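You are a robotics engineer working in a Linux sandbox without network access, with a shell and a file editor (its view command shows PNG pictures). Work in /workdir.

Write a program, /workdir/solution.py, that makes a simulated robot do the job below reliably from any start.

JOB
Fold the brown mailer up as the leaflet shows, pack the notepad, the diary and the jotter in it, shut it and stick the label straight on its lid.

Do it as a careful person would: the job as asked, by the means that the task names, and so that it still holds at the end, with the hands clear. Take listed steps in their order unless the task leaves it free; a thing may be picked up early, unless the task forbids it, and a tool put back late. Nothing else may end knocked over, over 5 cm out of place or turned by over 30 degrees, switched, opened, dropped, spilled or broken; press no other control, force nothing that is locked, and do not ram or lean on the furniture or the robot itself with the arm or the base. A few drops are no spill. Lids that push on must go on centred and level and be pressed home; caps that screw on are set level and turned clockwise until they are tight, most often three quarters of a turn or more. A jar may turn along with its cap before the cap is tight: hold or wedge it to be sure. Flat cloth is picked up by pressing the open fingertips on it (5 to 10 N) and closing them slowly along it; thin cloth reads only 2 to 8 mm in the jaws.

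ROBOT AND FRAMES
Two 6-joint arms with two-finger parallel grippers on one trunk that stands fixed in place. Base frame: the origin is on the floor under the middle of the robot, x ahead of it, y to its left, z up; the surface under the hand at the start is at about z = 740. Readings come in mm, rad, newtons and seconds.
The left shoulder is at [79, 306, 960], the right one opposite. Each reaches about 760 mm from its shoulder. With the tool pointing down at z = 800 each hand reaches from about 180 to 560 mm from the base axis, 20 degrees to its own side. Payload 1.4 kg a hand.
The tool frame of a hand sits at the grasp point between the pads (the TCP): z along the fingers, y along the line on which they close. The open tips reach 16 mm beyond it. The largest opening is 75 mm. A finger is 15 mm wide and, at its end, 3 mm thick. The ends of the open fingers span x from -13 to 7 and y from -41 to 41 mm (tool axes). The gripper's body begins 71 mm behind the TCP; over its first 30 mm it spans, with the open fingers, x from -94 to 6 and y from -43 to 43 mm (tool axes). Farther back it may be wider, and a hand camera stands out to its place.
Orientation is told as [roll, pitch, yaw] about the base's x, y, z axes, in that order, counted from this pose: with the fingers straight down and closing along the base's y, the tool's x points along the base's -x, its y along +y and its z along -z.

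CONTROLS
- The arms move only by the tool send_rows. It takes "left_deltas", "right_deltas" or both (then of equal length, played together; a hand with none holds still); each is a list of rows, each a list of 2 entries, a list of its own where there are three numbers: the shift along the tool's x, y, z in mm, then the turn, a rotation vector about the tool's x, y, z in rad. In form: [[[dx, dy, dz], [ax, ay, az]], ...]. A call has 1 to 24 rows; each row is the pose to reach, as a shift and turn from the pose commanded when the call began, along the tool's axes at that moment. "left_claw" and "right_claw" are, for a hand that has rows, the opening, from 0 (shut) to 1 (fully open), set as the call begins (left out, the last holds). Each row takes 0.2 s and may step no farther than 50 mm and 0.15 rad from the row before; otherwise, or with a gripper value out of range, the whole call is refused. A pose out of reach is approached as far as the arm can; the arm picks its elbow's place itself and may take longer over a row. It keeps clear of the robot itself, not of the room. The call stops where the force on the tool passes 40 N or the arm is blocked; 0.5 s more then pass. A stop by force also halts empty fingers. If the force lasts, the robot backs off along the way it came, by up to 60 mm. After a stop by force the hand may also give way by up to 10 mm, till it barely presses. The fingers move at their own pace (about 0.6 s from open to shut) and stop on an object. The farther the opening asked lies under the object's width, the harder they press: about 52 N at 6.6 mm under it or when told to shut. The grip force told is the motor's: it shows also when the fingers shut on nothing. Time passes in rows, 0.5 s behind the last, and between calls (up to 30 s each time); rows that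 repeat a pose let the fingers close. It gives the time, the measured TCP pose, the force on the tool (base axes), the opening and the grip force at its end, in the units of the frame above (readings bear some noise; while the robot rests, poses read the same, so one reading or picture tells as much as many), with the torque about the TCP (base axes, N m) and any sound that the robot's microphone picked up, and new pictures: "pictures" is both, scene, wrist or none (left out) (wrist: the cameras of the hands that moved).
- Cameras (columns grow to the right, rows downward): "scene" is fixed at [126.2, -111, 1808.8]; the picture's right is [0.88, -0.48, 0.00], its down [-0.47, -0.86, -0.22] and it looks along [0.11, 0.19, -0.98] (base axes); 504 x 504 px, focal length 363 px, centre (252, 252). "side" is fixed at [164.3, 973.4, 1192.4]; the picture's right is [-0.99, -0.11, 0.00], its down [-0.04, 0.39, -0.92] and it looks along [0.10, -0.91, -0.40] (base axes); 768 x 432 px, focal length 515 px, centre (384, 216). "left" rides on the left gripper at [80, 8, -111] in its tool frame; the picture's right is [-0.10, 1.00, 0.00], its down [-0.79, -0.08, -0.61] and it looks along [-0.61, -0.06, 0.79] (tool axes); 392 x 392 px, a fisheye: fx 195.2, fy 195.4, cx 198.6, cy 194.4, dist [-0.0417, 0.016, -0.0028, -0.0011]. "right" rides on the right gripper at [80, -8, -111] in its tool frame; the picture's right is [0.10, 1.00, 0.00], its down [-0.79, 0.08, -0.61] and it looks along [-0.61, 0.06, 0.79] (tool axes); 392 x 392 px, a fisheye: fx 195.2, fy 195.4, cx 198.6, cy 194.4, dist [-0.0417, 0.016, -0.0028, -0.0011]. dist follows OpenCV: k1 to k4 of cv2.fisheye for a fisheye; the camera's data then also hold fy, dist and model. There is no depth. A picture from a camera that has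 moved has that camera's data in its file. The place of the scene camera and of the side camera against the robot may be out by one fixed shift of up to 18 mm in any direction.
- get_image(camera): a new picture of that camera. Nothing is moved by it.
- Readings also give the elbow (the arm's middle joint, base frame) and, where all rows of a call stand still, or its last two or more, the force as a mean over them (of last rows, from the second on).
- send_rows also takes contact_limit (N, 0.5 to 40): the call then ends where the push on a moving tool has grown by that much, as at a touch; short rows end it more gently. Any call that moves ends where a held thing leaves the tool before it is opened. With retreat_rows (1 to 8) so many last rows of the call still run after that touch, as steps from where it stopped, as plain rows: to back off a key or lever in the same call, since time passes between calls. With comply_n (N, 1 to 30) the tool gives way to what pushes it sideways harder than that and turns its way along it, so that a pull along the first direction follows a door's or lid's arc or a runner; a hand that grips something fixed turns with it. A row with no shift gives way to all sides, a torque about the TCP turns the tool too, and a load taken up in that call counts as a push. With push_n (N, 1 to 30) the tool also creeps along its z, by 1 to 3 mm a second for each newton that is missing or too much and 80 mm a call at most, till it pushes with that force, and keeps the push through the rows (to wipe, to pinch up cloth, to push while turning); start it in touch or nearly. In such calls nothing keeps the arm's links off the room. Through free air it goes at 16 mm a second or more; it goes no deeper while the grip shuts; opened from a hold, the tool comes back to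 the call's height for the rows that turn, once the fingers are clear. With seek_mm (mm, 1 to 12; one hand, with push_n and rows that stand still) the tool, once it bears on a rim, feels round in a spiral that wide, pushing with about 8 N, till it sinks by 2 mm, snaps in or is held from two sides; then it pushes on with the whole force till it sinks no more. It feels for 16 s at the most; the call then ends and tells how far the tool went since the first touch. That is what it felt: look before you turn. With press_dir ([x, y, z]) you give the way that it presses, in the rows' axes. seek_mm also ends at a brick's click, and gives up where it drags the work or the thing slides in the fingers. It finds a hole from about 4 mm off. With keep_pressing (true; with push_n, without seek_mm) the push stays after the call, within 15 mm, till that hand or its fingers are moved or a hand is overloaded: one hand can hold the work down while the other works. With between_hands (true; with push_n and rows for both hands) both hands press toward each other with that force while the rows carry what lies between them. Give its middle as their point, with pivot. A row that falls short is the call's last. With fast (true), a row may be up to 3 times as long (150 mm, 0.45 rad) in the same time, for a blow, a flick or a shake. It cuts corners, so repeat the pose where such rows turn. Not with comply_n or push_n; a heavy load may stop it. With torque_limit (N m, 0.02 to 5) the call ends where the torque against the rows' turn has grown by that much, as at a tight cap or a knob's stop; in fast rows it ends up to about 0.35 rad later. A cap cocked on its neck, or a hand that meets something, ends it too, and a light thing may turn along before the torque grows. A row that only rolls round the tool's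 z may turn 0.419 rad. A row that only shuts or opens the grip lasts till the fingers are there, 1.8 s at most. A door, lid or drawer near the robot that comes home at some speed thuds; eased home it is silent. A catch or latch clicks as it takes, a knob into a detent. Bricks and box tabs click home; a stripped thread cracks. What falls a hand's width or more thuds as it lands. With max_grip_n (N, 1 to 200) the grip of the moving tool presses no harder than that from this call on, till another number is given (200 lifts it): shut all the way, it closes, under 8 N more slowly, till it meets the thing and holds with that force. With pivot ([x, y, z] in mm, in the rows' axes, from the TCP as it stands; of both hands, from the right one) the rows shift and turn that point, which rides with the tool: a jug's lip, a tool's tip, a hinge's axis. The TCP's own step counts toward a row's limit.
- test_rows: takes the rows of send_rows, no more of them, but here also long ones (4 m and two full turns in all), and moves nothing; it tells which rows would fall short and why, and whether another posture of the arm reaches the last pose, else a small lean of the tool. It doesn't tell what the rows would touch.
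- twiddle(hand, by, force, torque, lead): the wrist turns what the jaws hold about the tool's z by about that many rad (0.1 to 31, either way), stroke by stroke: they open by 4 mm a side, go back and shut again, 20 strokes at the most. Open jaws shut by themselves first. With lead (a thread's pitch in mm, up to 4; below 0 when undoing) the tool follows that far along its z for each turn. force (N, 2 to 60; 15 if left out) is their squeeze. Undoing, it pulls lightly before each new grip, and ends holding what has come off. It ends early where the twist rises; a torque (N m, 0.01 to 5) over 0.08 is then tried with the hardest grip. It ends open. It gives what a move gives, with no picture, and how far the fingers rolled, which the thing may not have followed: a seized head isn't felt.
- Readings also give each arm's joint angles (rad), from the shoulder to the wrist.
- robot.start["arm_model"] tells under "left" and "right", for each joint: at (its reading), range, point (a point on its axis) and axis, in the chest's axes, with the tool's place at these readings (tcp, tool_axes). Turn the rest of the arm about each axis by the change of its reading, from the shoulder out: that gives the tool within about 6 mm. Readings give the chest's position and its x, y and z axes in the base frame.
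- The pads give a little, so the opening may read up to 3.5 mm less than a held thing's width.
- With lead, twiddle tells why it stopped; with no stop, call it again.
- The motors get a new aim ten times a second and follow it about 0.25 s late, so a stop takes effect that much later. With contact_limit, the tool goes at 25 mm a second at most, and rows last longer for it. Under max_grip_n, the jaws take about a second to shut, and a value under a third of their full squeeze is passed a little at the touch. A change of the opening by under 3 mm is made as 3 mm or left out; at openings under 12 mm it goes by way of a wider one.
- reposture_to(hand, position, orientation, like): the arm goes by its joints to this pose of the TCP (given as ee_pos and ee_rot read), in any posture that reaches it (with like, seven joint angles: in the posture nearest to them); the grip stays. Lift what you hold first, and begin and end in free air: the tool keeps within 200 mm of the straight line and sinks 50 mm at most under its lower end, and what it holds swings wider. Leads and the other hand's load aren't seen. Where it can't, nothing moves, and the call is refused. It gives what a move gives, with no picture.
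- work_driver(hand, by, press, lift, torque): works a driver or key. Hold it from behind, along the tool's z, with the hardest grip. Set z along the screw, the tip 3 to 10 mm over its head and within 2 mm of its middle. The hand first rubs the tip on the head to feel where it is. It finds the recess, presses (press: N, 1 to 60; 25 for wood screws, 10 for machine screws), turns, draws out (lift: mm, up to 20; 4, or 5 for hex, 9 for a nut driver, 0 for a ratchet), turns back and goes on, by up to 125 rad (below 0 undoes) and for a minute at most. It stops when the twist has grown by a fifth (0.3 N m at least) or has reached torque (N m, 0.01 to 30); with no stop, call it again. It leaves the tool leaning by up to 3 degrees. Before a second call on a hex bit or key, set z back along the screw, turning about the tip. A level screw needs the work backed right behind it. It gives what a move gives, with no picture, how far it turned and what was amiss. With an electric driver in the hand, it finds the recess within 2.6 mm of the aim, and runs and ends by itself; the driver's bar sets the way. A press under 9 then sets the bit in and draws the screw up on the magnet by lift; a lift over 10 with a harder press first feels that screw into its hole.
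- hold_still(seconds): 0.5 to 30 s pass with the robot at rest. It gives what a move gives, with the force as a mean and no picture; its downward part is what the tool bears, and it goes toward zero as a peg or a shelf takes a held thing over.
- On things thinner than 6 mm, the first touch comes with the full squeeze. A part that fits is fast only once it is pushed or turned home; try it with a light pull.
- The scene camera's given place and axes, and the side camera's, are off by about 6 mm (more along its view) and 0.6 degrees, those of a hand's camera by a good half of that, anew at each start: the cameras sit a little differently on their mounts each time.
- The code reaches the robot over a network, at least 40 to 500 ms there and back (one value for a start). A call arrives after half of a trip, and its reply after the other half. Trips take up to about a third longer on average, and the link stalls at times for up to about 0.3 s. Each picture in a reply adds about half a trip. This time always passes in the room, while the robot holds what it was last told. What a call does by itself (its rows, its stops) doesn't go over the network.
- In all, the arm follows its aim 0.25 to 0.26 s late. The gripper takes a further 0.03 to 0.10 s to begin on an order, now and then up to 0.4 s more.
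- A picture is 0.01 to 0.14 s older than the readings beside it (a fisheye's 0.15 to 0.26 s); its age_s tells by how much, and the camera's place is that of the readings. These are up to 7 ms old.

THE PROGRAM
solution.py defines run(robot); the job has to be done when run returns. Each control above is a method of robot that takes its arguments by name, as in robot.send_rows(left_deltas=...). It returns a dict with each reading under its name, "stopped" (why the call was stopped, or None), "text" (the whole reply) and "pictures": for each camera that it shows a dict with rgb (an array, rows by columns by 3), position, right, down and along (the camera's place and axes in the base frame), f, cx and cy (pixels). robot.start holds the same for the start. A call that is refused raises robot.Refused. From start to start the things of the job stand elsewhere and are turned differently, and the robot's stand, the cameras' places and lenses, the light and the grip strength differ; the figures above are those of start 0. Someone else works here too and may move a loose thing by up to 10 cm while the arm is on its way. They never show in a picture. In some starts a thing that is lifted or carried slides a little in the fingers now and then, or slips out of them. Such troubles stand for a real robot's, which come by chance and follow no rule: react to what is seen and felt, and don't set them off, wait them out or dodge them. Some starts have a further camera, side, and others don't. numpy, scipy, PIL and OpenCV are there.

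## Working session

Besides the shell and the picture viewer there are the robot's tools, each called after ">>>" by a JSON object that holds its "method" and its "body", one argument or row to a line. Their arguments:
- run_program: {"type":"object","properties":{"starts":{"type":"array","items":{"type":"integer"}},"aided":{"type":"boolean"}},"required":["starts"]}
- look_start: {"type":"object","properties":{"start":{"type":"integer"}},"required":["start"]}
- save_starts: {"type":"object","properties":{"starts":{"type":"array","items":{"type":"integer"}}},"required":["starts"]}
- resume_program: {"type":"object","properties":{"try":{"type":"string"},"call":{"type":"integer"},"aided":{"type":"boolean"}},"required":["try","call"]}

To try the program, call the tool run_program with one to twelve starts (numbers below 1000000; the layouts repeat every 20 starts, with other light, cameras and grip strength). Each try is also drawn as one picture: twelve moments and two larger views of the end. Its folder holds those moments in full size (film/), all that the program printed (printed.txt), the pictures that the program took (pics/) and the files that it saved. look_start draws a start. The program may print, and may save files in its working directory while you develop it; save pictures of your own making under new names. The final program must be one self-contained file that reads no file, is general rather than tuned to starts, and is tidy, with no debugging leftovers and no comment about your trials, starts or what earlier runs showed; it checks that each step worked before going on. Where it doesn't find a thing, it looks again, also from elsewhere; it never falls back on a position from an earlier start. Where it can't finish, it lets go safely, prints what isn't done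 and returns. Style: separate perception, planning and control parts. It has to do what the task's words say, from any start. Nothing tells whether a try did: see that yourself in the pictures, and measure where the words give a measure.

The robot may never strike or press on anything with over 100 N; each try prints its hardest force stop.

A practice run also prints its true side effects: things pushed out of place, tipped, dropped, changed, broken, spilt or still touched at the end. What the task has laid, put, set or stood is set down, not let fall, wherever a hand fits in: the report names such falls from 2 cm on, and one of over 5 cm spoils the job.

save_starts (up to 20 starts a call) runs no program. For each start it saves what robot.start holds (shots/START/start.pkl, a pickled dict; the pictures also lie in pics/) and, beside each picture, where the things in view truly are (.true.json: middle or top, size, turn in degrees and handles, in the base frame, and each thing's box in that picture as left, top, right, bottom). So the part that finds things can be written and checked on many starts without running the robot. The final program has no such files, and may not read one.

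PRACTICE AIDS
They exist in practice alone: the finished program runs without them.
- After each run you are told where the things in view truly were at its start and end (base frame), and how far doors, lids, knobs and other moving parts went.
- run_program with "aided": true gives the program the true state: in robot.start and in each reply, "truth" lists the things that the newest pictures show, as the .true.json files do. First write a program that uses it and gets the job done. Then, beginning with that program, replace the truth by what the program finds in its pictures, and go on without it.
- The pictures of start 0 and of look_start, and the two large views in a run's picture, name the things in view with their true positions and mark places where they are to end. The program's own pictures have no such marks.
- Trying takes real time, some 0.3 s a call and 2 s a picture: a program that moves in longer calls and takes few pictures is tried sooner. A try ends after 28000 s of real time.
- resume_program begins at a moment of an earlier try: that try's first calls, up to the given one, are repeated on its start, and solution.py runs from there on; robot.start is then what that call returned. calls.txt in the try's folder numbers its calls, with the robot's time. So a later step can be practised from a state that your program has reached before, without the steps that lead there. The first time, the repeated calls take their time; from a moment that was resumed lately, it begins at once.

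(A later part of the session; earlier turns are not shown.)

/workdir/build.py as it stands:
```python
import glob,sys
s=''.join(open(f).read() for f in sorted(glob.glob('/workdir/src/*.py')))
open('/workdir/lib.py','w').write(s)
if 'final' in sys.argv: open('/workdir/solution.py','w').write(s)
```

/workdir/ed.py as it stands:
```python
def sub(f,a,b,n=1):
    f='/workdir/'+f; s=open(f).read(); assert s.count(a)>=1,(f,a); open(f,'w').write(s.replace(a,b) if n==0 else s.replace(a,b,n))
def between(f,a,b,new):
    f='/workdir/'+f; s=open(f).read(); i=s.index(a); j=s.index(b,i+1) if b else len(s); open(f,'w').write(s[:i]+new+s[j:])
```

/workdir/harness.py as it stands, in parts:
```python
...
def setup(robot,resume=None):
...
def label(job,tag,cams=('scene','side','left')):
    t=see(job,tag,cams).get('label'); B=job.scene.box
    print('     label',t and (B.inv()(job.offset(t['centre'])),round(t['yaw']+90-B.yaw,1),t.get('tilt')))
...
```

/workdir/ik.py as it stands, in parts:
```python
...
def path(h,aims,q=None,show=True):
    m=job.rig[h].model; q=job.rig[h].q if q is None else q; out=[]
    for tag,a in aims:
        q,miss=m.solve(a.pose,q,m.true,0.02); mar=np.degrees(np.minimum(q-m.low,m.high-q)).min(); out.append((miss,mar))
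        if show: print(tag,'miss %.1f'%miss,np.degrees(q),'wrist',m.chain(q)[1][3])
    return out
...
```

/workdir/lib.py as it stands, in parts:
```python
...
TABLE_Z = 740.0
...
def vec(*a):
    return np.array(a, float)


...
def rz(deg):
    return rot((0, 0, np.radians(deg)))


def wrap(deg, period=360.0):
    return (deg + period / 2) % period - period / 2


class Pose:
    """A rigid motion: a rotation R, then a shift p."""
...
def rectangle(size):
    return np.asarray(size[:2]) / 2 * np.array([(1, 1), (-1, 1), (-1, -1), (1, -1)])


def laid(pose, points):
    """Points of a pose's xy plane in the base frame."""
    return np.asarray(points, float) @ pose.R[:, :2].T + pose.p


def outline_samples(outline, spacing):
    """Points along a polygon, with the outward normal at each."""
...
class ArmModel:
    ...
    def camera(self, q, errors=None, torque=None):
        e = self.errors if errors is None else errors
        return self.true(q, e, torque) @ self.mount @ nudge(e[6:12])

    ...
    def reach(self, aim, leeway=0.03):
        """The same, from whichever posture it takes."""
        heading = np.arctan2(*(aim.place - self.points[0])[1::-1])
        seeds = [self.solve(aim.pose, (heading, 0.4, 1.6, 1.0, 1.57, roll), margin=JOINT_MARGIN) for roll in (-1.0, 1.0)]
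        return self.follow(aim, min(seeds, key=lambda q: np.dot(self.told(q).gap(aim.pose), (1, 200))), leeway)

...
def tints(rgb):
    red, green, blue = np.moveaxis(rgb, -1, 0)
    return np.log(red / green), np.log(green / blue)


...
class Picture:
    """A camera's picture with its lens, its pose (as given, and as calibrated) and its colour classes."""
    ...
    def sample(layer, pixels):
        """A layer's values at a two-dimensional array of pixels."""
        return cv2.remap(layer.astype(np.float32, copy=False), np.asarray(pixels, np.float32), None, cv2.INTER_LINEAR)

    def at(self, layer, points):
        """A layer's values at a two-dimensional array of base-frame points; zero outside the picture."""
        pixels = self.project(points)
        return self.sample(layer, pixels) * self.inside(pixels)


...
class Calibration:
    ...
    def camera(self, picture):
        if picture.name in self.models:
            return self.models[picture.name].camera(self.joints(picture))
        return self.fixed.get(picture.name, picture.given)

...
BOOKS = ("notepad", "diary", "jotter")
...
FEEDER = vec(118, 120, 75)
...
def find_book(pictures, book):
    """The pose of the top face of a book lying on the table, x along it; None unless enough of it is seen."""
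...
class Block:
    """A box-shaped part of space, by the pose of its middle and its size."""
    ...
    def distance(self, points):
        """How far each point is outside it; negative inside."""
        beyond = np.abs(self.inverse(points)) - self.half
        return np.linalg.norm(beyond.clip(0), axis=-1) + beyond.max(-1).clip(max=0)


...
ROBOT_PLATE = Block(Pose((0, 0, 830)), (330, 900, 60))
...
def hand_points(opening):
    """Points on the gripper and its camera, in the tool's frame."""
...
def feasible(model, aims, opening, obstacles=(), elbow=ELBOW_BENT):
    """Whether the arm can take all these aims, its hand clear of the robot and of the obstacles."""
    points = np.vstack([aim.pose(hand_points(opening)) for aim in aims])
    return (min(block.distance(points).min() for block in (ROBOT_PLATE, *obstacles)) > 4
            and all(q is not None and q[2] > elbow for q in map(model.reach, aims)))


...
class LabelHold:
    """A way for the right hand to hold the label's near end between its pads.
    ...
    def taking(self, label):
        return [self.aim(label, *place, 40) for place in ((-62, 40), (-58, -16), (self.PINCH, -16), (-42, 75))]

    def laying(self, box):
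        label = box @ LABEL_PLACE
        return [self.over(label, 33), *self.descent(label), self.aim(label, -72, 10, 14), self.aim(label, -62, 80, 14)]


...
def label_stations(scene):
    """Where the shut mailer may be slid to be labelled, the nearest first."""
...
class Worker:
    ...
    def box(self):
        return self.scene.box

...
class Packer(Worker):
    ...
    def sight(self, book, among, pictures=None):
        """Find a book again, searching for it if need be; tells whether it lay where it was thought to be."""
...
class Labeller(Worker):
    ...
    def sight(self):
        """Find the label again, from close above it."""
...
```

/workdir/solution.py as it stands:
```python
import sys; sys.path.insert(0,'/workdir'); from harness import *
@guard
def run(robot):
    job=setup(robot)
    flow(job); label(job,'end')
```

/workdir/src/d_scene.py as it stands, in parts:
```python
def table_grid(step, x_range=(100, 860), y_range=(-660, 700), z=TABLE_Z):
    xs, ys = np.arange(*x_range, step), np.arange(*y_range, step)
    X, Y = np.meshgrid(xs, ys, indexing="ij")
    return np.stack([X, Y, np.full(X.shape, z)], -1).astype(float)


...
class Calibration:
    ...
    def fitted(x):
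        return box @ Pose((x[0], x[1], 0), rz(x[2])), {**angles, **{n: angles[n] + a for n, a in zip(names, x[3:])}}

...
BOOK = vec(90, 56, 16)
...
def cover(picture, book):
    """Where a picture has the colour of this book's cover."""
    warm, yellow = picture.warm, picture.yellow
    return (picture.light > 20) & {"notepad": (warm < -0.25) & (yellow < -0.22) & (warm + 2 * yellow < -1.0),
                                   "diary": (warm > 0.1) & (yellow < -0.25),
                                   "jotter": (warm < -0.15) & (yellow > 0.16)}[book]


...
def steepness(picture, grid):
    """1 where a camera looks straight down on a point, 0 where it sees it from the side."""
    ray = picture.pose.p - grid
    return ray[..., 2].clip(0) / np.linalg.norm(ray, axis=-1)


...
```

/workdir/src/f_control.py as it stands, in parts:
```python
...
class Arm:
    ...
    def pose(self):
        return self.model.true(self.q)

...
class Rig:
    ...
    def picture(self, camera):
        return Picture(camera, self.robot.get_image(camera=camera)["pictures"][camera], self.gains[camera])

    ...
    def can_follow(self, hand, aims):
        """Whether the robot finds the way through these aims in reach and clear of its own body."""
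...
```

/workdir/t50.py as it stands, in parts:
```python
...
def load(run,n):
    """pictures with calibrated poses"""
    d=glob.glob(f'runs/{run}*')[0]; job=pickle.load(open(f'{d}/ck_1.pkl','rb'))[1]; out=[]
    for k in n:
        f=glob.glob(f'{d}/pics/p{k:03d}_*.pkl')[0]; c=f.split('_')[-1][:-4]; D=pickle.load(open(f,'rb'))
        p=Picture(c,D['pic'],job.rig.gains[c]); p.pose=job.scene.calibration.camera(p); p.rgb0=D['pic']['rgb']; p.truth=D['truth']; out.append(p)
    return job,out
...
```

View /workdir/v/a.png

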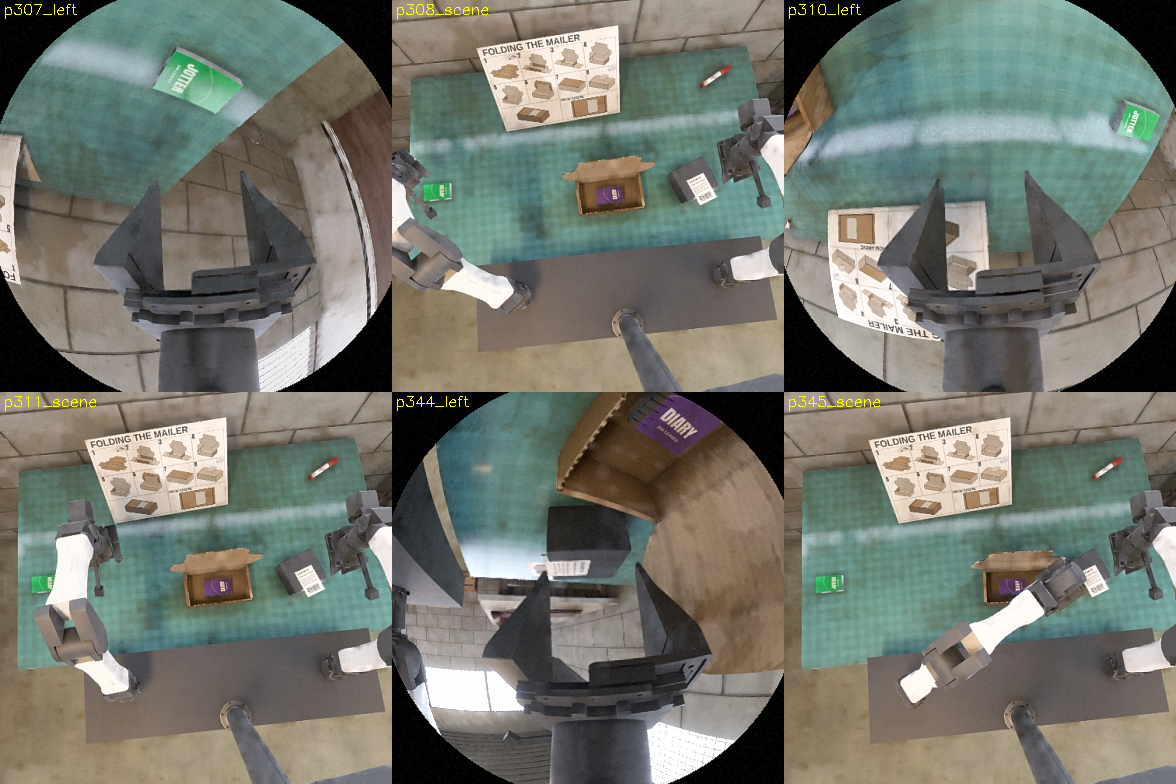

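```bash
cd /workdir; cat > t61.py <<'E'
import pickle,glob,cv2,numpy as np,sys,os,re
from harness import *
from multiprocessing import Pool
def sets(d):
    ck=f'{d}/ck_1.pkl' if os.path.exists(f'{d}/ck_1.pkl') else f'{d}/ck/45.pkl'
    try: job=pickle.load(open(ck,'rb'))[1]
    except Exception: return
    groups=[]; last=-9
    for f in sorted(glob.glob(f'{d}/pics/p*.pkl')):
        n=int(re.search(r'/p(\d+)',f)[1]); c=f.split('_')[-1][:-4]; D=pickle.load(open(f,'rb')); w=D['where']
        kind='survey' if 'survey' in w and 5<n<=37 else 'sight' if ('look_at' in w or w[:1]==['fetch']) and 'stick' not in w else None
        if not kind or (kind=='survey' and n in(31,32,33) and 'calibrate' in w) or c=='side': continue
        p=Picture(c,D['pic'],job.rig.gains[c]); p.pose=job.scene.calibration.camera(p); p.truth=D['truth'] or []; p.n=n
        if not groups or groups[-1][0]!=kind or (kind=='sight' and n!=last+1): groups.append((kind,[]))
        groups[-1][1].append(p); last=n
    return job,groups
def one(d):
    r=sets(d); out=[]
    if not r: return out
    job,groups=r; known={}
    for kind,P in groups:
        for p in P: known.update({t['name']:t for t in p.truth})
        for b in BOOKS:
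            t=known.get(b)
            if not t: continue
            c=job.offset(t['centre']); f=lib.find_book(P,b)
            near=kind=='survey' or np.linalg.norm((P[0].pose((0,0,0))-c)[:2])<190
            if c[2]>750: continue
            e=None if f is None else (np.linalg.norm((f.p-c)[:2]),abs(wrap(f.yaw-t['yaw']-job.offset.yaw,180)))
            out.append((d[5:],P[0].n,kind,len(P),b,near,e))
    return out
if __name__=='__main__':
    D=sorted(sum([glob.glob(f'runs/{r}_*') for r in sys.argv[1:]],[]))
    with Pool(8) as p: R=sum(p.map(one,D),[])
    for near in (True,False):
        S=[r for r in R if r[5]==near]; E=np.array([r[6] for r in S if r[6]])
        print('near' if near else 'far',len(S),'missed',sum(r[6] is None for r in S),'err pct',np.percentile(E,[50,90,99],axis=0).round(1).tolist(),'bad',int(((E[:,0]>10)|(E[:,1]>8)).sum()))
    print('MISSED',[r[:5] for r in R if r[5] and r[6] is None][:14])
    print('BAD',[(*r[:2],r[4],r[5],np.round(r[6]).tolist()) for r in R if r[6] and (r[6][0]>10 or r[6][1]>8)][:14])
E
nproc; python3 build.py; time OMP_NUM_THREADS=1 python3 t61.py 138 142
```

```text
2
near 615 missed 38 err pct [[2.4, 0.6], [4.2, 1.5], [7.4, 3.3]] bad 2
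far 251 missed 25 err pct [[2.5, 0.7], [4.2, 2.2], [353.0, 65.1]] bad 3
MISSED [('138_start33', 66, 'sight', 2, 'notepad'), ('138_start34', 60, 'sight', 2, 'notepad'), ('138_start34', 70, 'sight', 2, 'notepad'), ('138_start34', 73, 'sight', 2, 'notepad'), ('138_start34', 83, 'sight', 2, 'notepad'), ('138_start36', 58, 'sight', 2, 'notepad'), ('138_start36', 58, 'sight', 2, 'diary'), ('138_start37', 365, 'sight', 1, 'jotter'), ('138_start41', 133, 'sight', 2, 'jotter'), ('138_start41', 149, 'sight', 2, 'jotter'), ('138_start41', 162, 'sight', 2, 'jotter'), ('138_start41', 178, 'sight', 2, 'jotter'), ('138_start41', 201, 'sight', 2, 'jotter'), ('138_start41', 542, 'sight', 1, 'jotter')]
BAD [('142_start39', 310, 'jotter', np.False_, [467.0, 89.0]), ('142_start39', 318, 'jotter', np.False_, [468.0, 89.0]), ('142_start39', 341, 'jotter', np.False_, [801.0, 85.0]), ('142_start46', 6, 'diary', True, [13.0, 1.0]), ('142_start48', 57, 'diary', np.True_, [8.0, 12.0])]
real	3m52.344s
user	6m24.250s
sys	0m57.226s
```

```bash
cd /workdir; cat > /tmp/e.py <<'E'
import sys; sys.path.insert(0,'/workdir')
from ed import *
between('src/d_scene.py','def cover(','def steepness(','''def cover(picture, book):
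    """Where a picture has the colour of this book's cover, once the white of glare is taken out."""
    white = picture.smooth.min(2, keepdims=True)
    usual = np.median(white[picture.table]) if picture.table.any() else 255.0
    warm, yellow = tints(picture.smooth - (white - 1.2 * usual).clip(0))
    return (picture.light > 20) & {"notepad": (warm < -0.25) & (yellow < -0.22) & (warm + 2 * yellow < -1.0),
                                   "diary": (warm > 0.1) & (yellow < -0.25),
                                   "jotter": (warm < -0.15) & (yellow > 0.16) & (yellow - warm > 0.5)}[book]


def find_book(pictures, book):
    """The pose of the top face of a book lying on the table, x along it; None unless enough of it is seen."""
    step, lettering, fringe, votes = 2.0, np.ones((9, 9), np.uint8), np.ones((3, 3), np.uint8), []
    grid = table_grid(step, (120, 780), (-250, 720), TABLE_Z + BOOK[2])
    for p in pictures:
        own = cv2.morphologyEx(cover(p, book).astype(np.uint8), cv2.MORPH_OPEN, fringe) > 0
        clear = [p.at((p.table | p.card) & ~own, grid - (0, 0, depth)) for depth in (0, BOOK[2] - 3)]
        clear = np.maximum(*(cv2.morphologyEx(layer, cv2.MORPH_OPEN, lettering) for layer in clear))
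        weight = steepness(p, grid) ** 6 * np.interp(p.at(p.light, grid), (140, 190), (1, 0.15))
        votes.append((p.at(own, grid) - 2 * clear).clip(-1, 1) * weight)
    evidence = sum(votes) / (sum(map(np.abs, votes)) + 0.03)
    points, normals = outline_samples(rectangle(BOOK), step)

    def placed(x):
        return Pose((x[0], x[1], grid[0, 0, 2]), rz(x[2]))

    def ring(x, gaps):
        cells = (laid(placed(x), points + np.reshape(gaps, (-1, 1, 1)) * normals) - grid[0, 0]) / step
        return Picture.sample(evidence, cells[..., 1::-1]).mean(0)

    def blur(x):
        return (ring(x, (2, 4, 7)) - ring(x, (-2, -4, -7, -12))).mean()

    seed = grid[np.unravel_index(cv2.blur(evidence.clip(0), (25, 25)).argmax(), evidence.shape)]
    shifts = range(-24, 25, 8)
    x = min((vec(seed[0] + a, seed[1] + b, yaw) for a in shifts for b in shifts for yaw in range(0, 180, 15)), key=blur)
    x = minimize(blur, x, method="Nelder-Mead", options={"initial_simplex": x + 4 * np.eye(4, 3), "xatol": 0.1}).x
    sides = np.array([[ring(x, (5, 9))[normals[:, axis] * sign > 0.9].mean() for sign in (1, -1)] for axis in (0, 1)])
    bounded = sides.min(1).max() < -0.4 and sides.max() < 0.2
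    find_book.last = evidence, x, sides, ring(x, (-5, -12, -20)).mean()
    return placed(x) if bounded and ring(x, (-5, -12, -20)).mean() > 0.3 else None


''')
E
python3 /tmp/e.py; python3 build.py; cat > t62.py <<'E'
from t61 import *
ims=[]
for a in sys.argv[1:]:
    run,n,b=a.split(','); job,G=sets('runs/'+run); P=[P for k,P in G if P[0].n==int(n)][0]
    f=lib.find_book(P,b); ev,x,sides,inner=lib.find_book.last; T={t['name']:t for p in P for t in p.truth}.get(b)
    print(a,f and (f.p[:2],round(f.yaw)),'x',x,'sides',np.round(sides*100).ravel(),'inner %.2f'%inner,'true',T and (T['centre'],T['yaw']))
    ims.append(np.dstack([(-ev).clip(0)*120,ev.clip(0)*255,ev.clip(0)*255]).astype(np.uint8)[::-1,::-1])
ims+=[ims[0]*0]*(-len(ims)%3)
cv2.imwrite('v/a.png',cv2.resize(np.vstack([np.hstack(ims[i:i+3]) for i in range(0,len(ims),3)]),None,fx=.75,fy=.75))
E
python3 t62.py 142_start39,307,jotter 142_start39,310,jotter 142_start39,341,jotter 142_start46,6,jotter 142_start46,6,diary 142_start48,57,diary 138_start41,133,jotter 138_start34,60,notepad 138_start37,365,jotter
```

```text
142_start39,307,jotter None x [ 318.79723061 -160.56180297  148.55778502] sides [-89.  74.  -5. -89.] inner 0.65 true ([430.0, 596.0, 748.0], -90.0)
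142_start39,310,jotter None x [ 332.19400287 -168.06223604  137.40794468] sides [-10.  33.  16. -95.] inner 0.83 true ([430.0, 596.0, 748.0], -90.0)
142_start39,341,jotter (array([ 335.83905851, -205.99598417]), -4) x [ 335.83905851 -205.99598417   -4.09343442] sides [-65. -96. -76.  -0.] inner 0.60 true ([430.0, 596.0, 748.0], -90.0)
142_start46,6,jotter (array([558.44785303, 338.94721384]), 120) x [558.44785303 338.94721384 119.9324312 ] sides [-88. -89. -95. -89.] inner 0.75 true ([546.0, 340.0, 748.0], 119.0)
142_start46,6,diary (array([431.99837212, 459.37080935]), 131) x [431.99837212 459.37080935 131.44056607] sides [-95. -91. -94. -84.] inner 0.48 true ([419.0, 458.0, 748.0], -47.0)
142_start48,57,diary (array([512.75061656, 316.91970237]), 61) x [512.75061656 316.91970237  60.69144672] sides [  0. -48. -35. -89.] inner 0.31 true ([505.0, 324.0, 748.0], 72.0)
138_start41,133,jotter None x [ 4.01825467e+02  3.28010514e+02 -3.54778888e-02] sides [-46.   0. -93.   0.] inner 0.18 true ([431.0, 308.0, 748.0], 89.0)
138_start34,60,notepad None x [ 150.0846693  -219.0434219    -2.14275155] sides [-97.   0.  -1.   0.] inner -0.00 true ([283.0, 431.0, 748.0], -83.0)
138_start37,365,jotter (array([468.26062098, 558.11565984]), 118) x [468.26062098 558.11565984 118.06969848] sides [  0. -88. -93. -93.] inner 0.90 true ([471.0, 562.0, 748.0], -62.0)
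```

View /workdir/v/a.png

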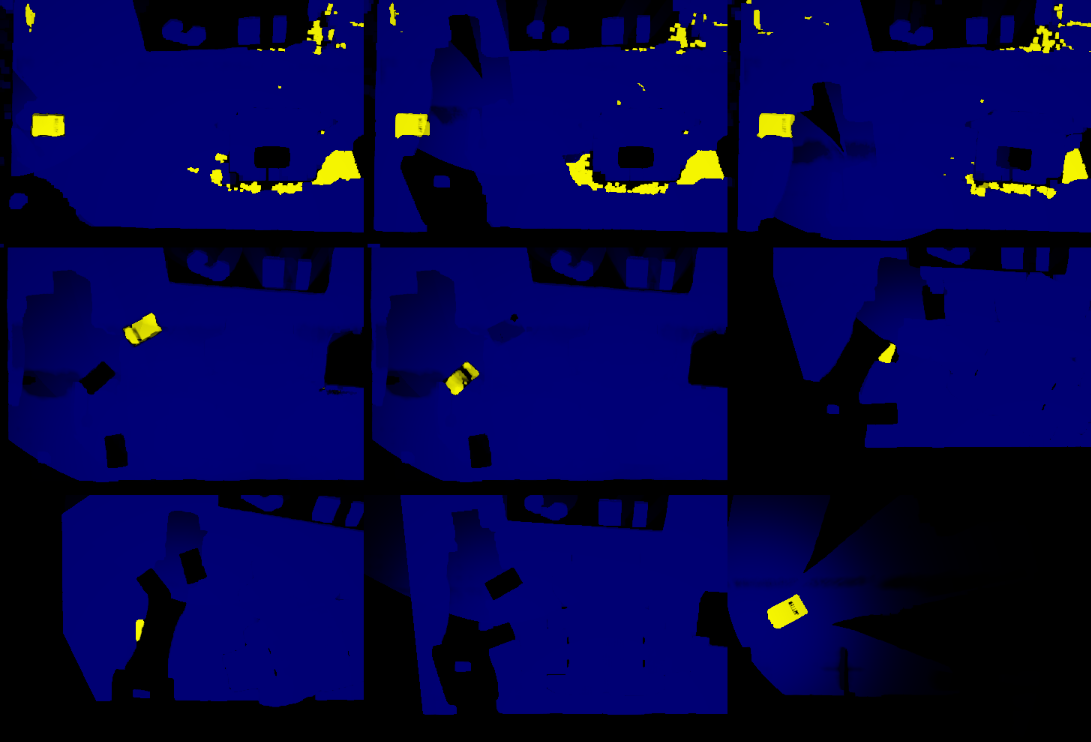

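```bash
cd /workdir; cat > /tmp/e.py <<'E'
import sys; sys.path.insert(0,'/workdir')
from ed import *
sub('src/d_scene.py','''"jotter": (warm < -0.15) & (yellow > 0.16) & (yellow - warm > 0.5)}[book]''','''"jotter": (warm < -0.25) & (yellow > np.interp(picture.light, (120, 170), (0.3, 0.16)))}[book]''')
between('src/d_scene.py','    seed = grid[np.unravel_index(cv2.blur','def steepness(','''    def fitted(seed):
        shifts = range(-24, 25, 8)
        x = min((vec(seed[0] + a, seed[1] + b, yaw) for a in shifts for b in shifts for yaw in range(0, 180, 15)), key=blur)
        return minimize(blur, x, method="Nelder-Mead", options={"initial_simplex": x + 4 * np.eye(4, 3), "xatol": 0.1}).x

    def plausible(x):
        sides = np.array([[ring(x, (5, 9))[normals[:, axis] * sign > 0.9].mean() for sign in (1, -1)] for axis in (0, 1)])
        return sides.min(1).max() < -0.4 and sides.max() < 0.2 and ring(x, (-5, -12, -20)).mean() > 0.35

    share, fits = cv2.blur(evidence.clip(0), (25, 25)), []
    while len(fits) < 3 and share.max() > 0.25:
        seed = grid[np.unravel_index(share.argmax(), share.shape)]
        share[np.linalg.norm(grid - seed, axis=-1) < 80] = 0
        fits.append(fitted(seed))
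    return next((placed(x) for x in sorted(fits, key=blur) if plausible(x)), None)


''')
E
python3 /tmp/e.py; python3 build.py; sed -i 's/Pool(8)/Pool(2)/' t61.py; time OMP_NUM_THREADS=1 python3 t61.py 138 142
```

```text
near 615 missed 24 err pct [[2.2, 0.7], [4.1, 1.5], [6.8, 2.7]] bad 2
far 251 missed 27 err pct [[2.1, 0.7], [3.7, 1.9], [6.6, 3.6]] bad 0
MISSED [('138_start33', 66, 'sight', 2, 'notepad'), ('138_start34', 60, 'sight', 2, 'notepad'), ('138_start34', 70, 'sight', 2, 'notepad'), ('138_start34', 73, 'sight', 2, 'notepad'), ('138_start34', 83, 'sight', 2, 'notepad'), ('138_start36', 58, 'sight', 2, 'notepad'), ('138_start36', 58, 'sight', 2, 'diary'), ('138_start41', 133, 'sight', 2, 'jotter'), ('138_start41', 149, 'sight', 2, 'jotter'), ('138_start41', 162, 'sight', 2, 'jotter'), ('138_start41', 178, 'sight', 2, 'jotter'), ('138_start41', 201, 'sight', 2, 'jotter'), ('138_start41', 542, 'sight', 1, 'jotter'), ('142_start34', 62, 'sight', 2, 'notepad')]
BAD [('142_start46', 6, 'diary', True, [13.0, 2.0]), ('142_start46', 6, 'jotter', True, [12.0, 0.0])]
real	4m59.374s
user	8m24.926s
sys	0m47.613s
```

```bash
cd /workdir; sed -n '/== 11/,$p' runs/142_start43/log.txt | sed -E 's/ +/ /g' | cut -c1-150 | head -20; cat dry.py | head -80
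```

```text
== 11 stick @404
 [408] rect sight (-0.9,-1.6,-1.5) drop 1.30 ('true', array([-2., 0., 0.]))
 [415] rect sight (-0.9,-1.8,1.3) drop 1.32 ('true', array([-2., 0., 0.]))
 [422] rect sight (-0.7,-1.9,1.4) drop 1.29 ('true', array([-2., 0., 0.]))
 [429] rect sight (-1.1,-2.0,1.6) drop 1.32 ('true', array([-2., 0., 0.]))
Trying again: the label is out of reach.
 [439] loc start_over (342,47,-3) THINKS Rw=90 
 [443] rect sight (-0.4,-2.2,1.6) drop 1.32 ('true', array([-2., 0., 0.]))
 [450] rect sight (-0.4,-1.7,1.9) drop 1.30 ('true', array([-2., 0., 0.]))
 [457] rect sight (-0.2,-1.3,-1.1) drop 1.28 ('true', array([-2., 0., 0.]))
 [464] rect sight (-0.4,-0.6,-1.0) drop 1.31 ('true', array([-2., 0., 0.]))
Trying again: the label is out of reach.
 [474] loc start_over (342,47,-3) THINKS Rw=90 
 [478] rect sight (0.1,-0.8,-1.4) drop 1.29 ('true', array([-2., 0., 0.]))
 [485] rect sight (0.1,-0.7,-1.4) drop 1.29 ('true', array([-2., 0., 0.]))
 [492] rect sight (-0.1,-0.1,-1.3) drop 1.29 ('true', array([-2., 0., 0.]))
 [499] rect sight (0.3,-0.1,-1.4) drop 1.30 ('true', array([-2., 0., 0.]))
EXC Failed the label is out of reach [('stick', 2247), ('pl', 135), ('prepare', 2273)]
 [502] at exc l [-38 281 199] e[-1 0 -1] F[-0 -1 1] w0 | r [-45 -256 201] e[-1 -1 1] F[2 -0 0] w75
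 [506] exc (342,47,-3) 
"""offline dry run: ideal world, real planning + kinematics"""
import sys,pickle,inspect,time,tl,lib
from lib import *
np.set_printoptions(precision=0,suppress=True,linewidth=200)
SURV=pickle.load(open('surveys.pkl','rb'))
class Flat:
    def __init__(s,y0): s.y0=y0
    def room(s,p): return np.minimum(np.minimum(660-p[...,0],s.y0+540-p[...,1]),p[...,0]-200)
class FRobot:
    def __init__(s,st): s.start=st
LOG=[]
def names(): return [f.function for f in inspect.stack(0)[2:] if f.function not in('move','grip','<lambda>','repeat','fold','attempt','travel','touch','hold','press','lift_off','one','<module>','<genexpr>','<listcomp>')]
def send(rig,plan,claws,options,*a):
    plan=rig._split_long_rows(plan); nm=names(); rig.calls=getattr(rig,'calls',0)+1+len(next(iter(plan.values())))//25
    for h,rows in plan.items():
        a=rig[h]
        if len(plan)==1: LAST[h]=nm[0]
        if h in claws: a.width=56 if claws[h]==0 and nm[0]=='fetch' else claws[h]
        for r in rows: LOG.append((nm,h,r,a.width,dict(rig.scene.books),rig.scene.box))
        a.aim,a.aim_q,a.slack,a.command=rows[-1]; a.q=a.aim_q
    if nm[0]=='click_home': rig.clicks+=1
Rig._send=send
def locate(s,expected=None): s.folds={**s.folds,**(expected or {})}; s.rig.looks+=1
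Scene.locate=locate; Scene.look=lambda s,*c:[None]
Worker.pinches=lambda s,h,n=1:n==3 or s.rig[h].aim.force.any() and LAST.get(h) in('take_front_wall','raise_side','take_lid','pinch_lid','fold_wing') or LAST.get(h)=='catch_front_wall'
LAST={}
def psight(s,b,among,p=None):
    if not p: s.look_at(LEFT,s.scene.books[b].p)
    return True
Packer.sight=psight
def packed(s,b,l):
    s.rig.move({LEFT: s.in_box(0, -25, 215, 130)}); s.scene.books[b]=Pose((9999,0,0)); return True
Packer.lies_packed=packed
Labeller.sight=lambda s:s.look_at(RIGHT,s.scene.label.p)
lib.fit_label=lambda P,pose:(pose,1)
Rig.can_follow=lambda *a:True
_rep=Worker.repeat
def rep(s,what,hand,act,done,expected=None,tries=3): act(); s.scene.locate(expected)
Worker.repeat=rep
def world(k,jit=None):
    T=tl.truth(k); st=tl.start(k); rig=Rig(FRobot(st)); sc=Scene(rig); rig.scene=sc; rig.looks=0
    sc.box=tl.mpose(T); sc.label=Pose(T['label']['centre'],rz(T['label']['yaw']+90)); sc.label.p[2]=815
    sc.books={b:Pose((*T[b]['centre'][:2],756),rz(T[b]['yaw'])) for b in BOOKS}
    sc.table=SURV[k][3] if k in SURV else Flat(sc.box.p[1])
    w=Worker(rig,sc)
    for h in HANDS: w.step_aside(h)
    return rig,sc
def one(k,verbose=False,only=None):
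    LOG.clear(); rig,sc=world(k); S=Stations(sc); f=lambda P:f'({P.p[0]:.0f},{P.p[1]:.0f})'; b0=dict(sc.books); t0=time.time()
    out=[f'{k}: A{f(S.raising)} B{f(S.folding)} R{f(S.rolling)} P{f(S.packing)}']
    for name,W,step,_ in STEPS[1:]:
        if only and step.__name__ not in only: continue
        try: step(W(rig,sc))
        except Failed as e:
            import traceback; out.append(f'FAIL {[t.name for t in traceback.extract_tb(e.__traceback__)][1:4]} {e}')
            for h in HANDS: rig[h].q=rig[h].model.at.copy(); rig[h].aim_q=rig[h].q.copy(); rig[h].aim=Aim(rig[h].tip(),rig[h].pose.R); rig[h].command=rig[h].model.told(rig[h].q)
        if step.__name__=='make_room': out.append('slid '+' '.join(f'{b[0]}{f(b0[b])}>{f(sc.books[b])}' for b in BOOKS if sc.books[b] is not b0[b]))
    out.append(f'end{f(sc.box)}/{sc.box.yaw:.0f}')
    F=Block(sc.feeder,FEEDER); bad={}
    def note(k,v): bad[k]=min(bad.get(k,99),v)
    for nm,h,(aim,q,sl,cmd),w,books,box in LOG:
        m=rig[h].model; TP=m.true(q); P=TP(DENSE(w)); n=nm[0]+h[0].upper()
        if (d:=np.degrees(TP.gap(aim.pose)[1]))>3: note(n+':dev',-d)
        if h==RIGHT and nm[0]!='take' and (d:=F.distance(P).min())<8: note(n+':feeder',d)
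        if h==LEFT and nm[0] not in('fetch','stow','slide','slide_one') and (d:=min(book_block(b).distance(P).min() for b in books.values()))<5: note(n+':book',d)
        c=cmd((85,8*SIDE[h],-118))
        if 778<c[2]<866 and c[0]<186 and abs(c[1])<470: note(n+':camx',c[0]-181)
        if (d:=ROBOT_PLATE.distance(P).min())<4: note(n+':plate',d)
        if q[2]<.6: note(n+':elb',q[2]*100)
        j=q+m.give(q,aim); mar=np.degrees(np.minimum(j-m.low,m.high-j))
        if mar.min()<0: note(n+f':J{mar.argmin()+1}',mar.min())
        low=P[P[:,2]<860]
        if len(low) and (d:=sc.table.room(low[low[:,0]>560]-np.outer(low[low[:,0]>560,2]-740,(0.25,0,0))).min(initial=99))<0 and h==RIGHT and nm[0] in('fold_ear','raise_side','lock_side') and k in SURV: note(n+':leaf',d)
    print(' '.join(out),'|',' '.join(f'{k}={v:.0f}' for k,v in bad.items()),f'[{rig.calls} calls {rig.looks} looks {time.time()-t0:.0f}s]',flush=True)
    return rig,sc
_D={}
def DENSE(w):
    w=round(w)
    if w not in _D:
        P=hand_points(w); F=P[:32].reshape(8,4,3); o=[0,1,3,4,5,6,7,2,0]
```

```bash
cd /workdir; cat > solution.py <<'E'
import sys; sys.path.insert(0,'/workdir'); from harness import *
@guard
def run(robot):
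    job=setup(robot,('142_start43',408)); w=job(Labeller); sc=job.scene; rig=job.rig; m=rig[R].model
    w.sight(); print('label',sc.label.p,sc.label.yaw,'box',sc.box.p,sc.box.yaw)
    feeder=Block(sc.feeder,FEEDER)
    for tilt in (50,42,35,28):
      for flip in (1,-1):
        o=[]
        for swing in range(-60,61,15):
            h=LabelHold(tilt,swing,flip); aims=h.taking(sc.label)
            fd=feeder.distance(aims[2].pose(hand_points(40))[2:]).min()
            pl=min(ROBOT_PLATE.distance(a.pose(hand_points(40))).min() for a in aims)
            qs=[m.reach(a) for a in aims]
            s='F' if fd<-3 else 'J' if any(q is None for q in qs) else 'P%d'%pl if pl<4 else 'E' if min(q[2] for q in qs)<.7 else 'ok'
            if s=='ok' or s[0]=='P' and pl>-12:
                s+='+' if rig.can_follow(R,aims) else '-'
                if s[-1]=='+': s+='/%d'%sum(feasible(m,h.laying(st),14,[feeder]) for st in label_stations(sc))
            o.append(f'{swing}:{s}')
        print(tilt,flip,' '.join(o))
E
python3 build.py
```

```text
(no output)
```

>>> {"method": "resume_program", "body": {
  "try": "142_start43",
  "call": 408,
  "aided": true
}}

```text
start 43: the program ran to its end; ended at 619 s after 0 calls; force stops 0; side effects: none; picture: runs/143_start43/film.png
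truly, at the start (base frame, mm): brown mailer middle [353.0, 103.0, 741.0], turned -89.0 degrees; notepad middle [314.0, 564.0, 748.0], turned 166.0 degrees; brown mailer inside top [357.0, 104.0, 743.0], turned -89.0 degrees; diary middle [454.0, 553.0, 748.0], turned -152.0 degrees; jotter middle [511.0, 375.0, 748.0], turned 42.0 degrees; label middle [245.0, -223.0, 815.0], turned -55.0 degrees; brown mailer right front ear middle [269.0, -29.0, 741.0], turned to -0.0 degrees (shut 90.0, open 0.0); brown mailer right outer wall middle [356.0, -34.0, 741.0], turned to -0.0 degrees (shut 90.0, open 0.0); brown mailer front wall middle [265.0, 102.0, 741.0], turned to 0.0 degrees (shut 90.0, open 0.0); brown mailer right wall top middle [356.0, -66.0, 741.0], turned to 0.0 degrees (shut 90.0, open 0.0); brown mailer right inner wall middle [357.0, -98.0, 741.0], turned to 0.0 degrees (shut 90.0, open 0.0); label feeder middle [276.0, -201.0, 777.0], turned -55.0 degrees; brown mailer left inner wall middle [350.0, 305.0, 741.0], turned to 0.0 degrees (shut 90.0, open 0.0); brown mailer right back ear middle [442.0, -26.0, 741.0], turned to 0.0 degrees (shut 90.0, open 0.0); brown mailer left wall top middle [350.0, 273.0, 741.0], turned to 0.0 degrees (shut 90.0, open 0.0); brown mailer back wall middle [441.0, 105.0, 741.0], turned to -0.0 degrees (shut 90.0, open 0.0)
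truly, at the end (base frame, mm): brown mailer middle [346.0, 48.0, 741.0], turned -93.0 degrees; notepad middle [346.0, 44.0, 751.0], turned 87.0 degrees; brown mailer inside top [350.0, 48.0, 743.0], turned -93.0 degrees; diary middle [342.0, 46.0, 767.0], turned 87.0 degrees; jotter middle [343.0, 41.0, 783.0], turned -94.0 degrees; label middle [245.0, -223.0, 815.0], turned -55.0 degrees; label feeder middle [276.0, -201.0, 777.0], turned -55.0 degrees; brown mailer right wall top middle [341.0, -57.0, 800.0], turned to 80.4 degrees (shut 90.0, open 0.0); brown mailer left wall top middle [352.0, 153.0, 800.0], turned to 83.9 degrees (shut 90.0, open 0.0); brown mailer right front ear middle [308.0, -55.0, 770.0], turned to 89.5 degrees (shut 90.0, open 0.0); brown mailer right outer wall middle [341.0, -61.0, 771.0], turned to 89.6 degrees (shut 90.0, open 0.0); brown mailer right inner wall middle [341.0, -53.0, 772.0], turned to 98.8 degrees (shut 90.0, open 0.0); brown mailer right lid wing middle [342.0, -44.0, 776.0], turned to 103.2 degrees (shut 90.0, open 0.0); brown mailer right back ear middle [373.0, -59.0, 769.0], turned to 89.5 degrees (shut 90.0, open 0.0); brown mailer left outer wall middle [352.0, 156.0, 771.0], turned to 89.6 degrees (shut 90.0, open 0.0); brown mailer left front ear middle [319.0, 155.0, 770.0], turned to 89.5 degrees (shut 90.0, open 0.0)
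truly, parts that move: brown mailer right front ear turns from 90 (shut) to 0 (open) degrees: -0 at the start, -78.9 to 172 on the way, 89.5 at the end; brown mailer right outer wall turns from 90 (shut) to 0 (open) degrees: -0 at the start, -0 to 90.4 on the way, 89.6 at the end; brown mailer front wall turns from 90 (shut) to 0 (open) degrees: 0 at the start, 0 to 162 on the way, 89.3 at the end; brown mailer right wall top turns from 90 (shut) to 0 (open) degrees: 0 at the start, 0 to 98.2 on the way, 80.4 at the end; brown mailer right inner wall turns from 90 (shut) to 0 (open) degrees: 0 at the start, 0 to 108.1 on the way, 98.8 at the end; brown mailer left inner wall turns from 90 (shut) to 0 (open) degrees: 0 at the start, 0 to 112 on the way, 95.4 at the end; brown mailer right back ear turns from 90 (shut) to 0 (open) degrees: 0 at the start, 0 to 172 on the way, 89.5 at the end; brown mailer left wall top turns from 90 (shut) to 0 (open) degrees: 0 at the start, 0 to 98.3 on the way, 83.9 at the end
```

```bash
cd /workdir; ./lg 143
```

```text
#### 143_start43
EXC IndexError list index out of range [('setup', 33)]
END
```

```bash
cd /workdir; sed -i "s/('142_start43',408)/('142_start43','11')/" solution.py
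```

```text
(no output)
```

>>> {"method": "resume_program", "body": {
  "try": "142_start43",
  "call": 404,
  "aided": true
}}

```text
start 43: the program ran to its end; ended at 622 s after 11 calls; force stops 0; side effects: none; picture: runs/144_start43/film.png
truly, at the start (base frame, mm): brown mailer middle [353.0, 103.0, 741.0], turned -89.0 degrees; notepad middle [314.0, 564.0, 748.0], turned 166.0 degrees; brown mailer inside top [357.0, 104.0, 743.0], turned -89.0 degrees; diary middle [454.0, 553.0, 748.0], turned -152.0 degrees; jotter middle [511.0, 375.0, 748.0], turned 42.0 degrees; label middle [245.0, -223.0, 815.0], turned -55.0 degrees; brown mailer right front ear middle [269.0, -29.0, 741.0], turned to -0.0 degrees (shut 90.0, open 0.0); brown mailer right outer wall middle [356.0, -34.0, 741.0], turned to -0.0 degrees (shut 90.0, open 0.0); brown mailer front wall middle [265.0, 102.0, 741.0], turned to 0.0 degrees (shut 90.0, open 0.0); brown mailer right wall top middle [356.0, -66.0, 741.0], turned to 0.0 degrees (shut 90.0, open 0.0); brown mailer right inner wall middle [357.0, -98.0, 741.0], turned to 0.0 degrees (shut 90.0, open 0.0); label feeder middle [276.0, -201.0, 777.0], turned -55.0 degrees; brown mailer left inner wall middle [350.0, 305.0, 741.0], turned to 0.0 degrees (shut 90.0, open 0.0); brown mailer right back ear middle [442.0, -26.0, 741.0], turned to 0.0 degrees (shut 90.0, open 0.0); brown mailer left wall top middle [350.0, 273.0, 741.0], turned to 0.0 degrees (shut 90.0, open 0.0); brown mailer back wall middle [441.0, 105.0, 741.0], turned to -0.0 degrees (shut 90.0, open 0.0)
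truly, at the end (base frame, mm): brown mailer middle [346.0, 48.0, 741.0], turned -93.0 degrees; notepad middle [346.0, 44.0, 751.0], turned 87.0 degrees; brown mailer inside top [350.0, 48.0, 743.0], turned -93.0 degrees; diary middle [342.0, 46.0, 767.0], turned 87.0 degrees; jotter middle [343.0, 41.0, 783.0], turned -94.0 degrees; label middle [245.0, -223.0, 815.0], turned -55.0 degrees; brown mailer left wall top middle [352.0, 153.0, 800.0], turned to 83.9 degrees (shut 90.0, open 0.0); brown mailer left outer wall middle [352.0, 156.0, 771.0], turned to 89.6 degrees (shut 90.0, open 0.0); brown mailer left inner wall middle [352.0, 149.0, 772.0], turned to 95.4 degrees (shut 90.0, open 0.0); brown mailer left back ear middle [384.0, 151.0, 769.0], turned to 89.5 degrees (shut 90.0, open 0.0); brown mailer left lid wing middle [352.0, 140.0, 776.0], turned to 102.2 degrees (shut 90.0, open 0.0); brown mailer left front ear middle [319.0, 155.0, 770.0], turned to 89.5 degrees (shut 90.0, open 0.0); brown mailer lid middle [347.0, 48.0, 797.0], turned to 91.4 degrees (shut 90.0, open 0.0); label feeder middle [276.0, -201.0, 777.0], turned -55.0 degrees; brown mailer back wall middle [405.0, 45.0, 771.0], turned to 90.8 degrees (shut 90.0, open 0.0); brown mailer tuck flap middle [290.0, 51.0, 769.0], turned to 88.1 degrees (shut 90.0, open 0.0)
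truly, parts that move: brown mailer right front ear turns from 90 (shut) to 0 (open) degrees: -0 at the start, -78.9 to 172 on the way, 89.5 at the end; brown mailer right outer wall turns from 90 (shut) to 0 (open) degrees: -0 at the start, -0 to 90.4 on the way, 89.6 at the end; brown mailer front wall turns from 90 (shut) to 0 (open) degrees: 0 at the start, 0 to 162 on the way, 89.3 at the end; brown mailer right wall top turns from 90 (shut) to 0 (open) degrees: 0 at the start, 0 to 98.2 on the way, 80.4 at the end; brown mailer right inner wall turns from 90 (shut) to 0 (open) degrees: 0 at the start, 0 to 108.1 on the way, 98.9 at the end; brown mailer left inner wall turns from 90 (shut) to 0 (open) degrees: 0 at the start, 0 to 112 on the way, 95.4 at the end; brown mailer right back ear turns from 90 (shut) to 0 (open) degrees: 0 at the start, 0 to 172 on the way, 89.5 at the end; brown mailer left wall top turns from 90 (shut) to 0 (open) degrees: 0 at the start, 0 to 98.3 on the way, 83.9 at the end
```

```bash
cd /workdir; ./lg 144
```

```text
#### 144_start43
resumed at 404 off 0.5
 [407] rect sight (-0.8,-1.8,1.5) drop 1.30 ('true', array([-2., 0., 0.]))
label [ 240. -224. 815.] 34.49110041792975 box [341. 48. 740.] -3.399608135770528
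50 1 -60:F -45:P-29 -30:J -15:J 0:J 15:J 30:J 45:J 60:J
50 -1 -60:J -45:J -30:J -15:J 0:J 15:J 30:P-15 45:ok- 60:F
42 1 -60:P-27 -45:P-28 -30:J -15:J 0:J 15:J 30:J 45:J 60:J
42 -1 -60:J -45:J -30:J -15:J 0:J 15:J 30:P-7- 45:ok- 60:ok+/37
35 1 -60:F -45:P-28 -30:J -15:J 0:J 15:J 30:J 45:J 60:J
35 -1 -60:J -45:J -30:J -15:J 0:J 15:P-12 30:P-1- 45:ok- 60:F
28 1 -60:F -45:F -30:J -15:J 0:J 15:J 30:J 45:J 60:J
28 -1 -60:J -45:J -30:J -15:J 0:J 15:P-7- 30:P3- 45:F 60:F
END
```

```bash
cd /workdir; cat > solution.py <<'E'
import sys; sys.path.insert(0,'/workdir'); from harness import *
import re
@guard
def run(robot):
    job=setup(robot,('142_start43','11')); w=job(Labeller); sc=job.scene; rig=job.rig; m=rig[R].model
    w.sight()
    feeder=Block(sc.feeder,FEEDER)
    for tilt in (58,50,42,35):
        for swing in (37,45,52,60,68):
            h=LabelHold(tilt,swing,-1); aims=h.taking(sc.label)
            fd=feeder.distance(aims[2].pose(DENSE(40))).min(); fs=feeder.distance(aims[2].pose(hand_points(40))[2:]).min()
            pl=min(ROBOT_PLATE.distance(a.pose(hand_points(40))).min() for a in aims)
            ok=rig.can_follow(R,aims); t=rig.robot.last['text']
            print(tilt,swing,'feeder %.0f/%.0f plate %.0f'%(fd,fs,pl),[None if q is None else round(q[2],1) for q in map(m.reach,aims)][1],ok,'' if ok else t[:150].replace('\n',' '))
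def DENSE(w):
    P=hand_points(w); F=P[:32].reshape(8,4,3); o=[0,1,3,4,5,6,7,2,0]
    return np.vstack([P]+[np.linspace(F[a],F[b],8).reshape(-1,3) for a,b in zip(o,o[1:])])
E
```

```text
(no output)
```

>>> {"method": "resume_program", "body": {
  "try": "142_start43",
  "call": 404,
  "aided": true
}}

```text
start 43: the program ran to its end; ended at 621 s after 23 calls; force stops 0; side effects: none; picture: runs/145_start43/film.png
truly, at the start (base frame, mm): brown mailer middle [353.0, 103.0, 741.0], turned -89.0 degrees; notepad middle [314.0, 564.0, 748.0], turned 166.0 degrees; brown mailer inside top [357.0, 104.0, 743.0], turned -89.0 degrees; diary middle [454.0, 553.0, 748.0], turned -152.0 degrees; jotter middle [511.0, 375.0, 748.0], turned 42.0 degrees; label middle [245.0, -223.0, 815.0], turned -55.0 degrees; brown mailer right front ear middle [269.0, -29.0, 741.0], turned to -0.0 degrees (shut 90.0, open 0.0); brown mailer right outer wall middle [356.0, -34.0, 741.0], turned to -0.0 degrees (shut 90.0, open 0.0); brown mailer front wall middle [265.0, 102.0, 741.0], turned to 0.0 degrees (shut 90.0, open 0.0); brown mailer right wall top middle [356.0, -66.0, 741.0], turned to 0.0 degrees (shut 90.0, open 0.0); brown mailer right inner wall middle [357.0, -98.0, 741.0], turned to 0.0 degrees (shut 90.0, open 0.0); label feeder middle [276.0, -201.0, 777.0], turned -55.0 degrees; brown mailer left inner wall middle [350.0, 305.0, 741.0], turned to 0.0 degrees (shut 90.0, open 0.0); brown mailer right back ear middle [442.0, -26.0, 741.0], turned to 0.0 degrees (shut 90.0, open 0.0); brown mailer left wall top middle [350.0, 273.0, 741.0], turned to 0.0 degrees (shut 90.0, open 0.0); brown mailer back wall middle [441.0, 105.0,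 741.0], turned to -0.0 degrees (shut 90.0, open 0.0)
truly, at the end (base frame, mm): brown mailer middle [346.0, 48.0, 741.0], turned -93.0 degrees; label middle [245.0, -223.0, 815.0], turned -55.0 degrees; brown mailer left wall top middle [352.0, 153.0, 800.0], turned to 83.9 degrees (shut 90.0, open 0.0); brown mailer left outer wall middle [352.0, 156.0, 771.0], turned to 89.6 degrees (shut 90.0, open 0.0); brown mailer left inner wall middle [352.0, 149.0, 772.0], turned to 95.4 degrees (shut 90.0, open 0.0); brown mailer lid middle [347.0, 48.0, 797.0], turned to 91.4 degrees (shut 90.0, open 0.0); label feeder middle [276.0, -201.0, 777.0], turned -55.0 degrees; brown mailer back wall middle [405.0, 45.0, 771.0], turned to 90.8 degrees (shut 90.0, open 0.0); brown mailer front wall middle [287.0, 51.0, 770.0], turned to 89.3 degrees (shut 90.0, open 0.0); brown mailer right wall top middle [341.0, -57.0, 800.0], turned to 80.4 degrees (shut 90.0, open 0.0); brown mailer right outer wall middle [341.0, -61.0, 771.0], turned to 89.6 degrees (shut 90.0, open 0.0); brown mailer right inner wall middle [341.0, -53.0, 772.0], turned to 98.8 degrees (shut 90.0, open 0.0); leaflet middle [744.0, 55.0, 873.0], turned -89.0 degrees
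truly, parts that move: brown mailer right front ear turns from 90 (shut) to 0 (open) degrees: -0 at the start, -0 to -0 on the way, -0 at the end; brown mailer right outer wall turns from 90 (shut) to 0 (open) degrees: -0 at the start, -0 to 89.6 on the way, 89.6 at the end; brown mailer front wall turns from 90 (shut) to 0 (open) degrees: 0 at the start, 0 to 89.3 on the way, 89.3 at the end; brown mailer right wall top turns from 90 (shut) to 0 (open) degrees: 0 at the start, 0 to 80.4 on the way, 80.4 at the end; brown mailer right inner wall turns from 90 (shut) to 0 (open) degrees: 0 at the start, 0 to 98.8 on the way, 98.8 at the end; brown mailer left inner wall turns from 90 (shut) to 0 (open) degrees: 0 at the start, 0 to 95.4 on the way, 95.4 at the end; brown mailer right back ear turns from 90 (shut) to 0 (open) degrees: 0 at the start, 0 to 0 on the way, 0 at the end; brown mailer left wall top turns from 90 (shut) to 0 (open) degrees: 0 at the start, 0 to 83.9 on the way, 83.9 at the end
```

```bash
cd /workdir; ./lg 145
```

```text
#### 145_start43
resumed at 404 off 0.7
 [407] rect sight (-1.2,-1.9,1.7) drop 1.32 ('true', array([-2., 0., 0.]))
58 37 feeder 5/5 plate -8 2.5 False right hand would fall short: row 13, 14, 15, 16, 17, 18, 19, 20, 21 (row 13: the arm would meet the robot's body; short by 12.0 mm and 0.122 rad; no c
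58 45 feeder 4/4 plate 2 2.3 False right hand would fall short: row 14, 15, 16, 20, 21 (row 14: the arm would meet the robot's body; short by 3.0 mm and 0.035 rad; no clear posture reac
58 52 feeder 1/2 plate -1 2.2 True
58 60 feeder -5/-5 plate -5 2.1 True
58 68 feeder -11/-11 plate -1 2.0 True
50 37 feeder 6/6 plate -5 2.5 False right hand would fall short: row 13, 14, 15, 16, 17, 18, 19, 20, 21 (row 13: the arm would meet the robot's body; short by 9.0 mm and 0.087 rad; no cl
50 45 feeder 5/5 plate 7 2.4 False right hand would fall short: row 14, 15, 16, 17, 20, 21 (row 14: the arm would meet the robot's body; short by 7.0 mm and 0.07 rad; no clear posture r
50 52 feeder 2/3 plate 14 2.3 True
50 60 feeder -4/-3 plate 8 2.1 True
50 68 feeder -9/-9 plate 6 2.0 True
42 37 feeder 6/6 plate 0 2.5 False right hand would fall short: row 12, 13, 14, 15, 16, 19, 20 (row 12: the arm would meet the robot's body; short by 5.0 mm and 0.052 rad; no clear post
42 45 feeder 5/5 plate 11 2.4 False right hand would fall short: row 14, 15, 16 (row 14: the arm would meet the robot's body; short by 11.0 mm and 0.105 rad; another posture of the arm r
42 52 feeder 2/3 plate 19 2.3 True
42 60 feeder -4/-3 plate 20 2.1 True
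42 68 feeder -8/-8 plate 18 2.0 True
35 37 feeder 2/2 plate 5 2.5 False right hand would fall short: row 13, 14, 15, 16 (row 13: the arm would meet the robot's body; short by 7.0 mm and 0.07 rad; another posture of the arm
35 45 feeder 1/1 plate 15 2.4 False right hand would fall short: row 14, 15, 16 (row 14: the arm would meet the robot's body; short by 4.0 mm and 0.035 rad; another posture of the arm re
35 52 feeder -2/-2 plate 19 2.3 True
35 60 feeder -8/-8 plate 20 2.1 True
35 68 feeder -13/-11 plate 20 2.0 True
END
```

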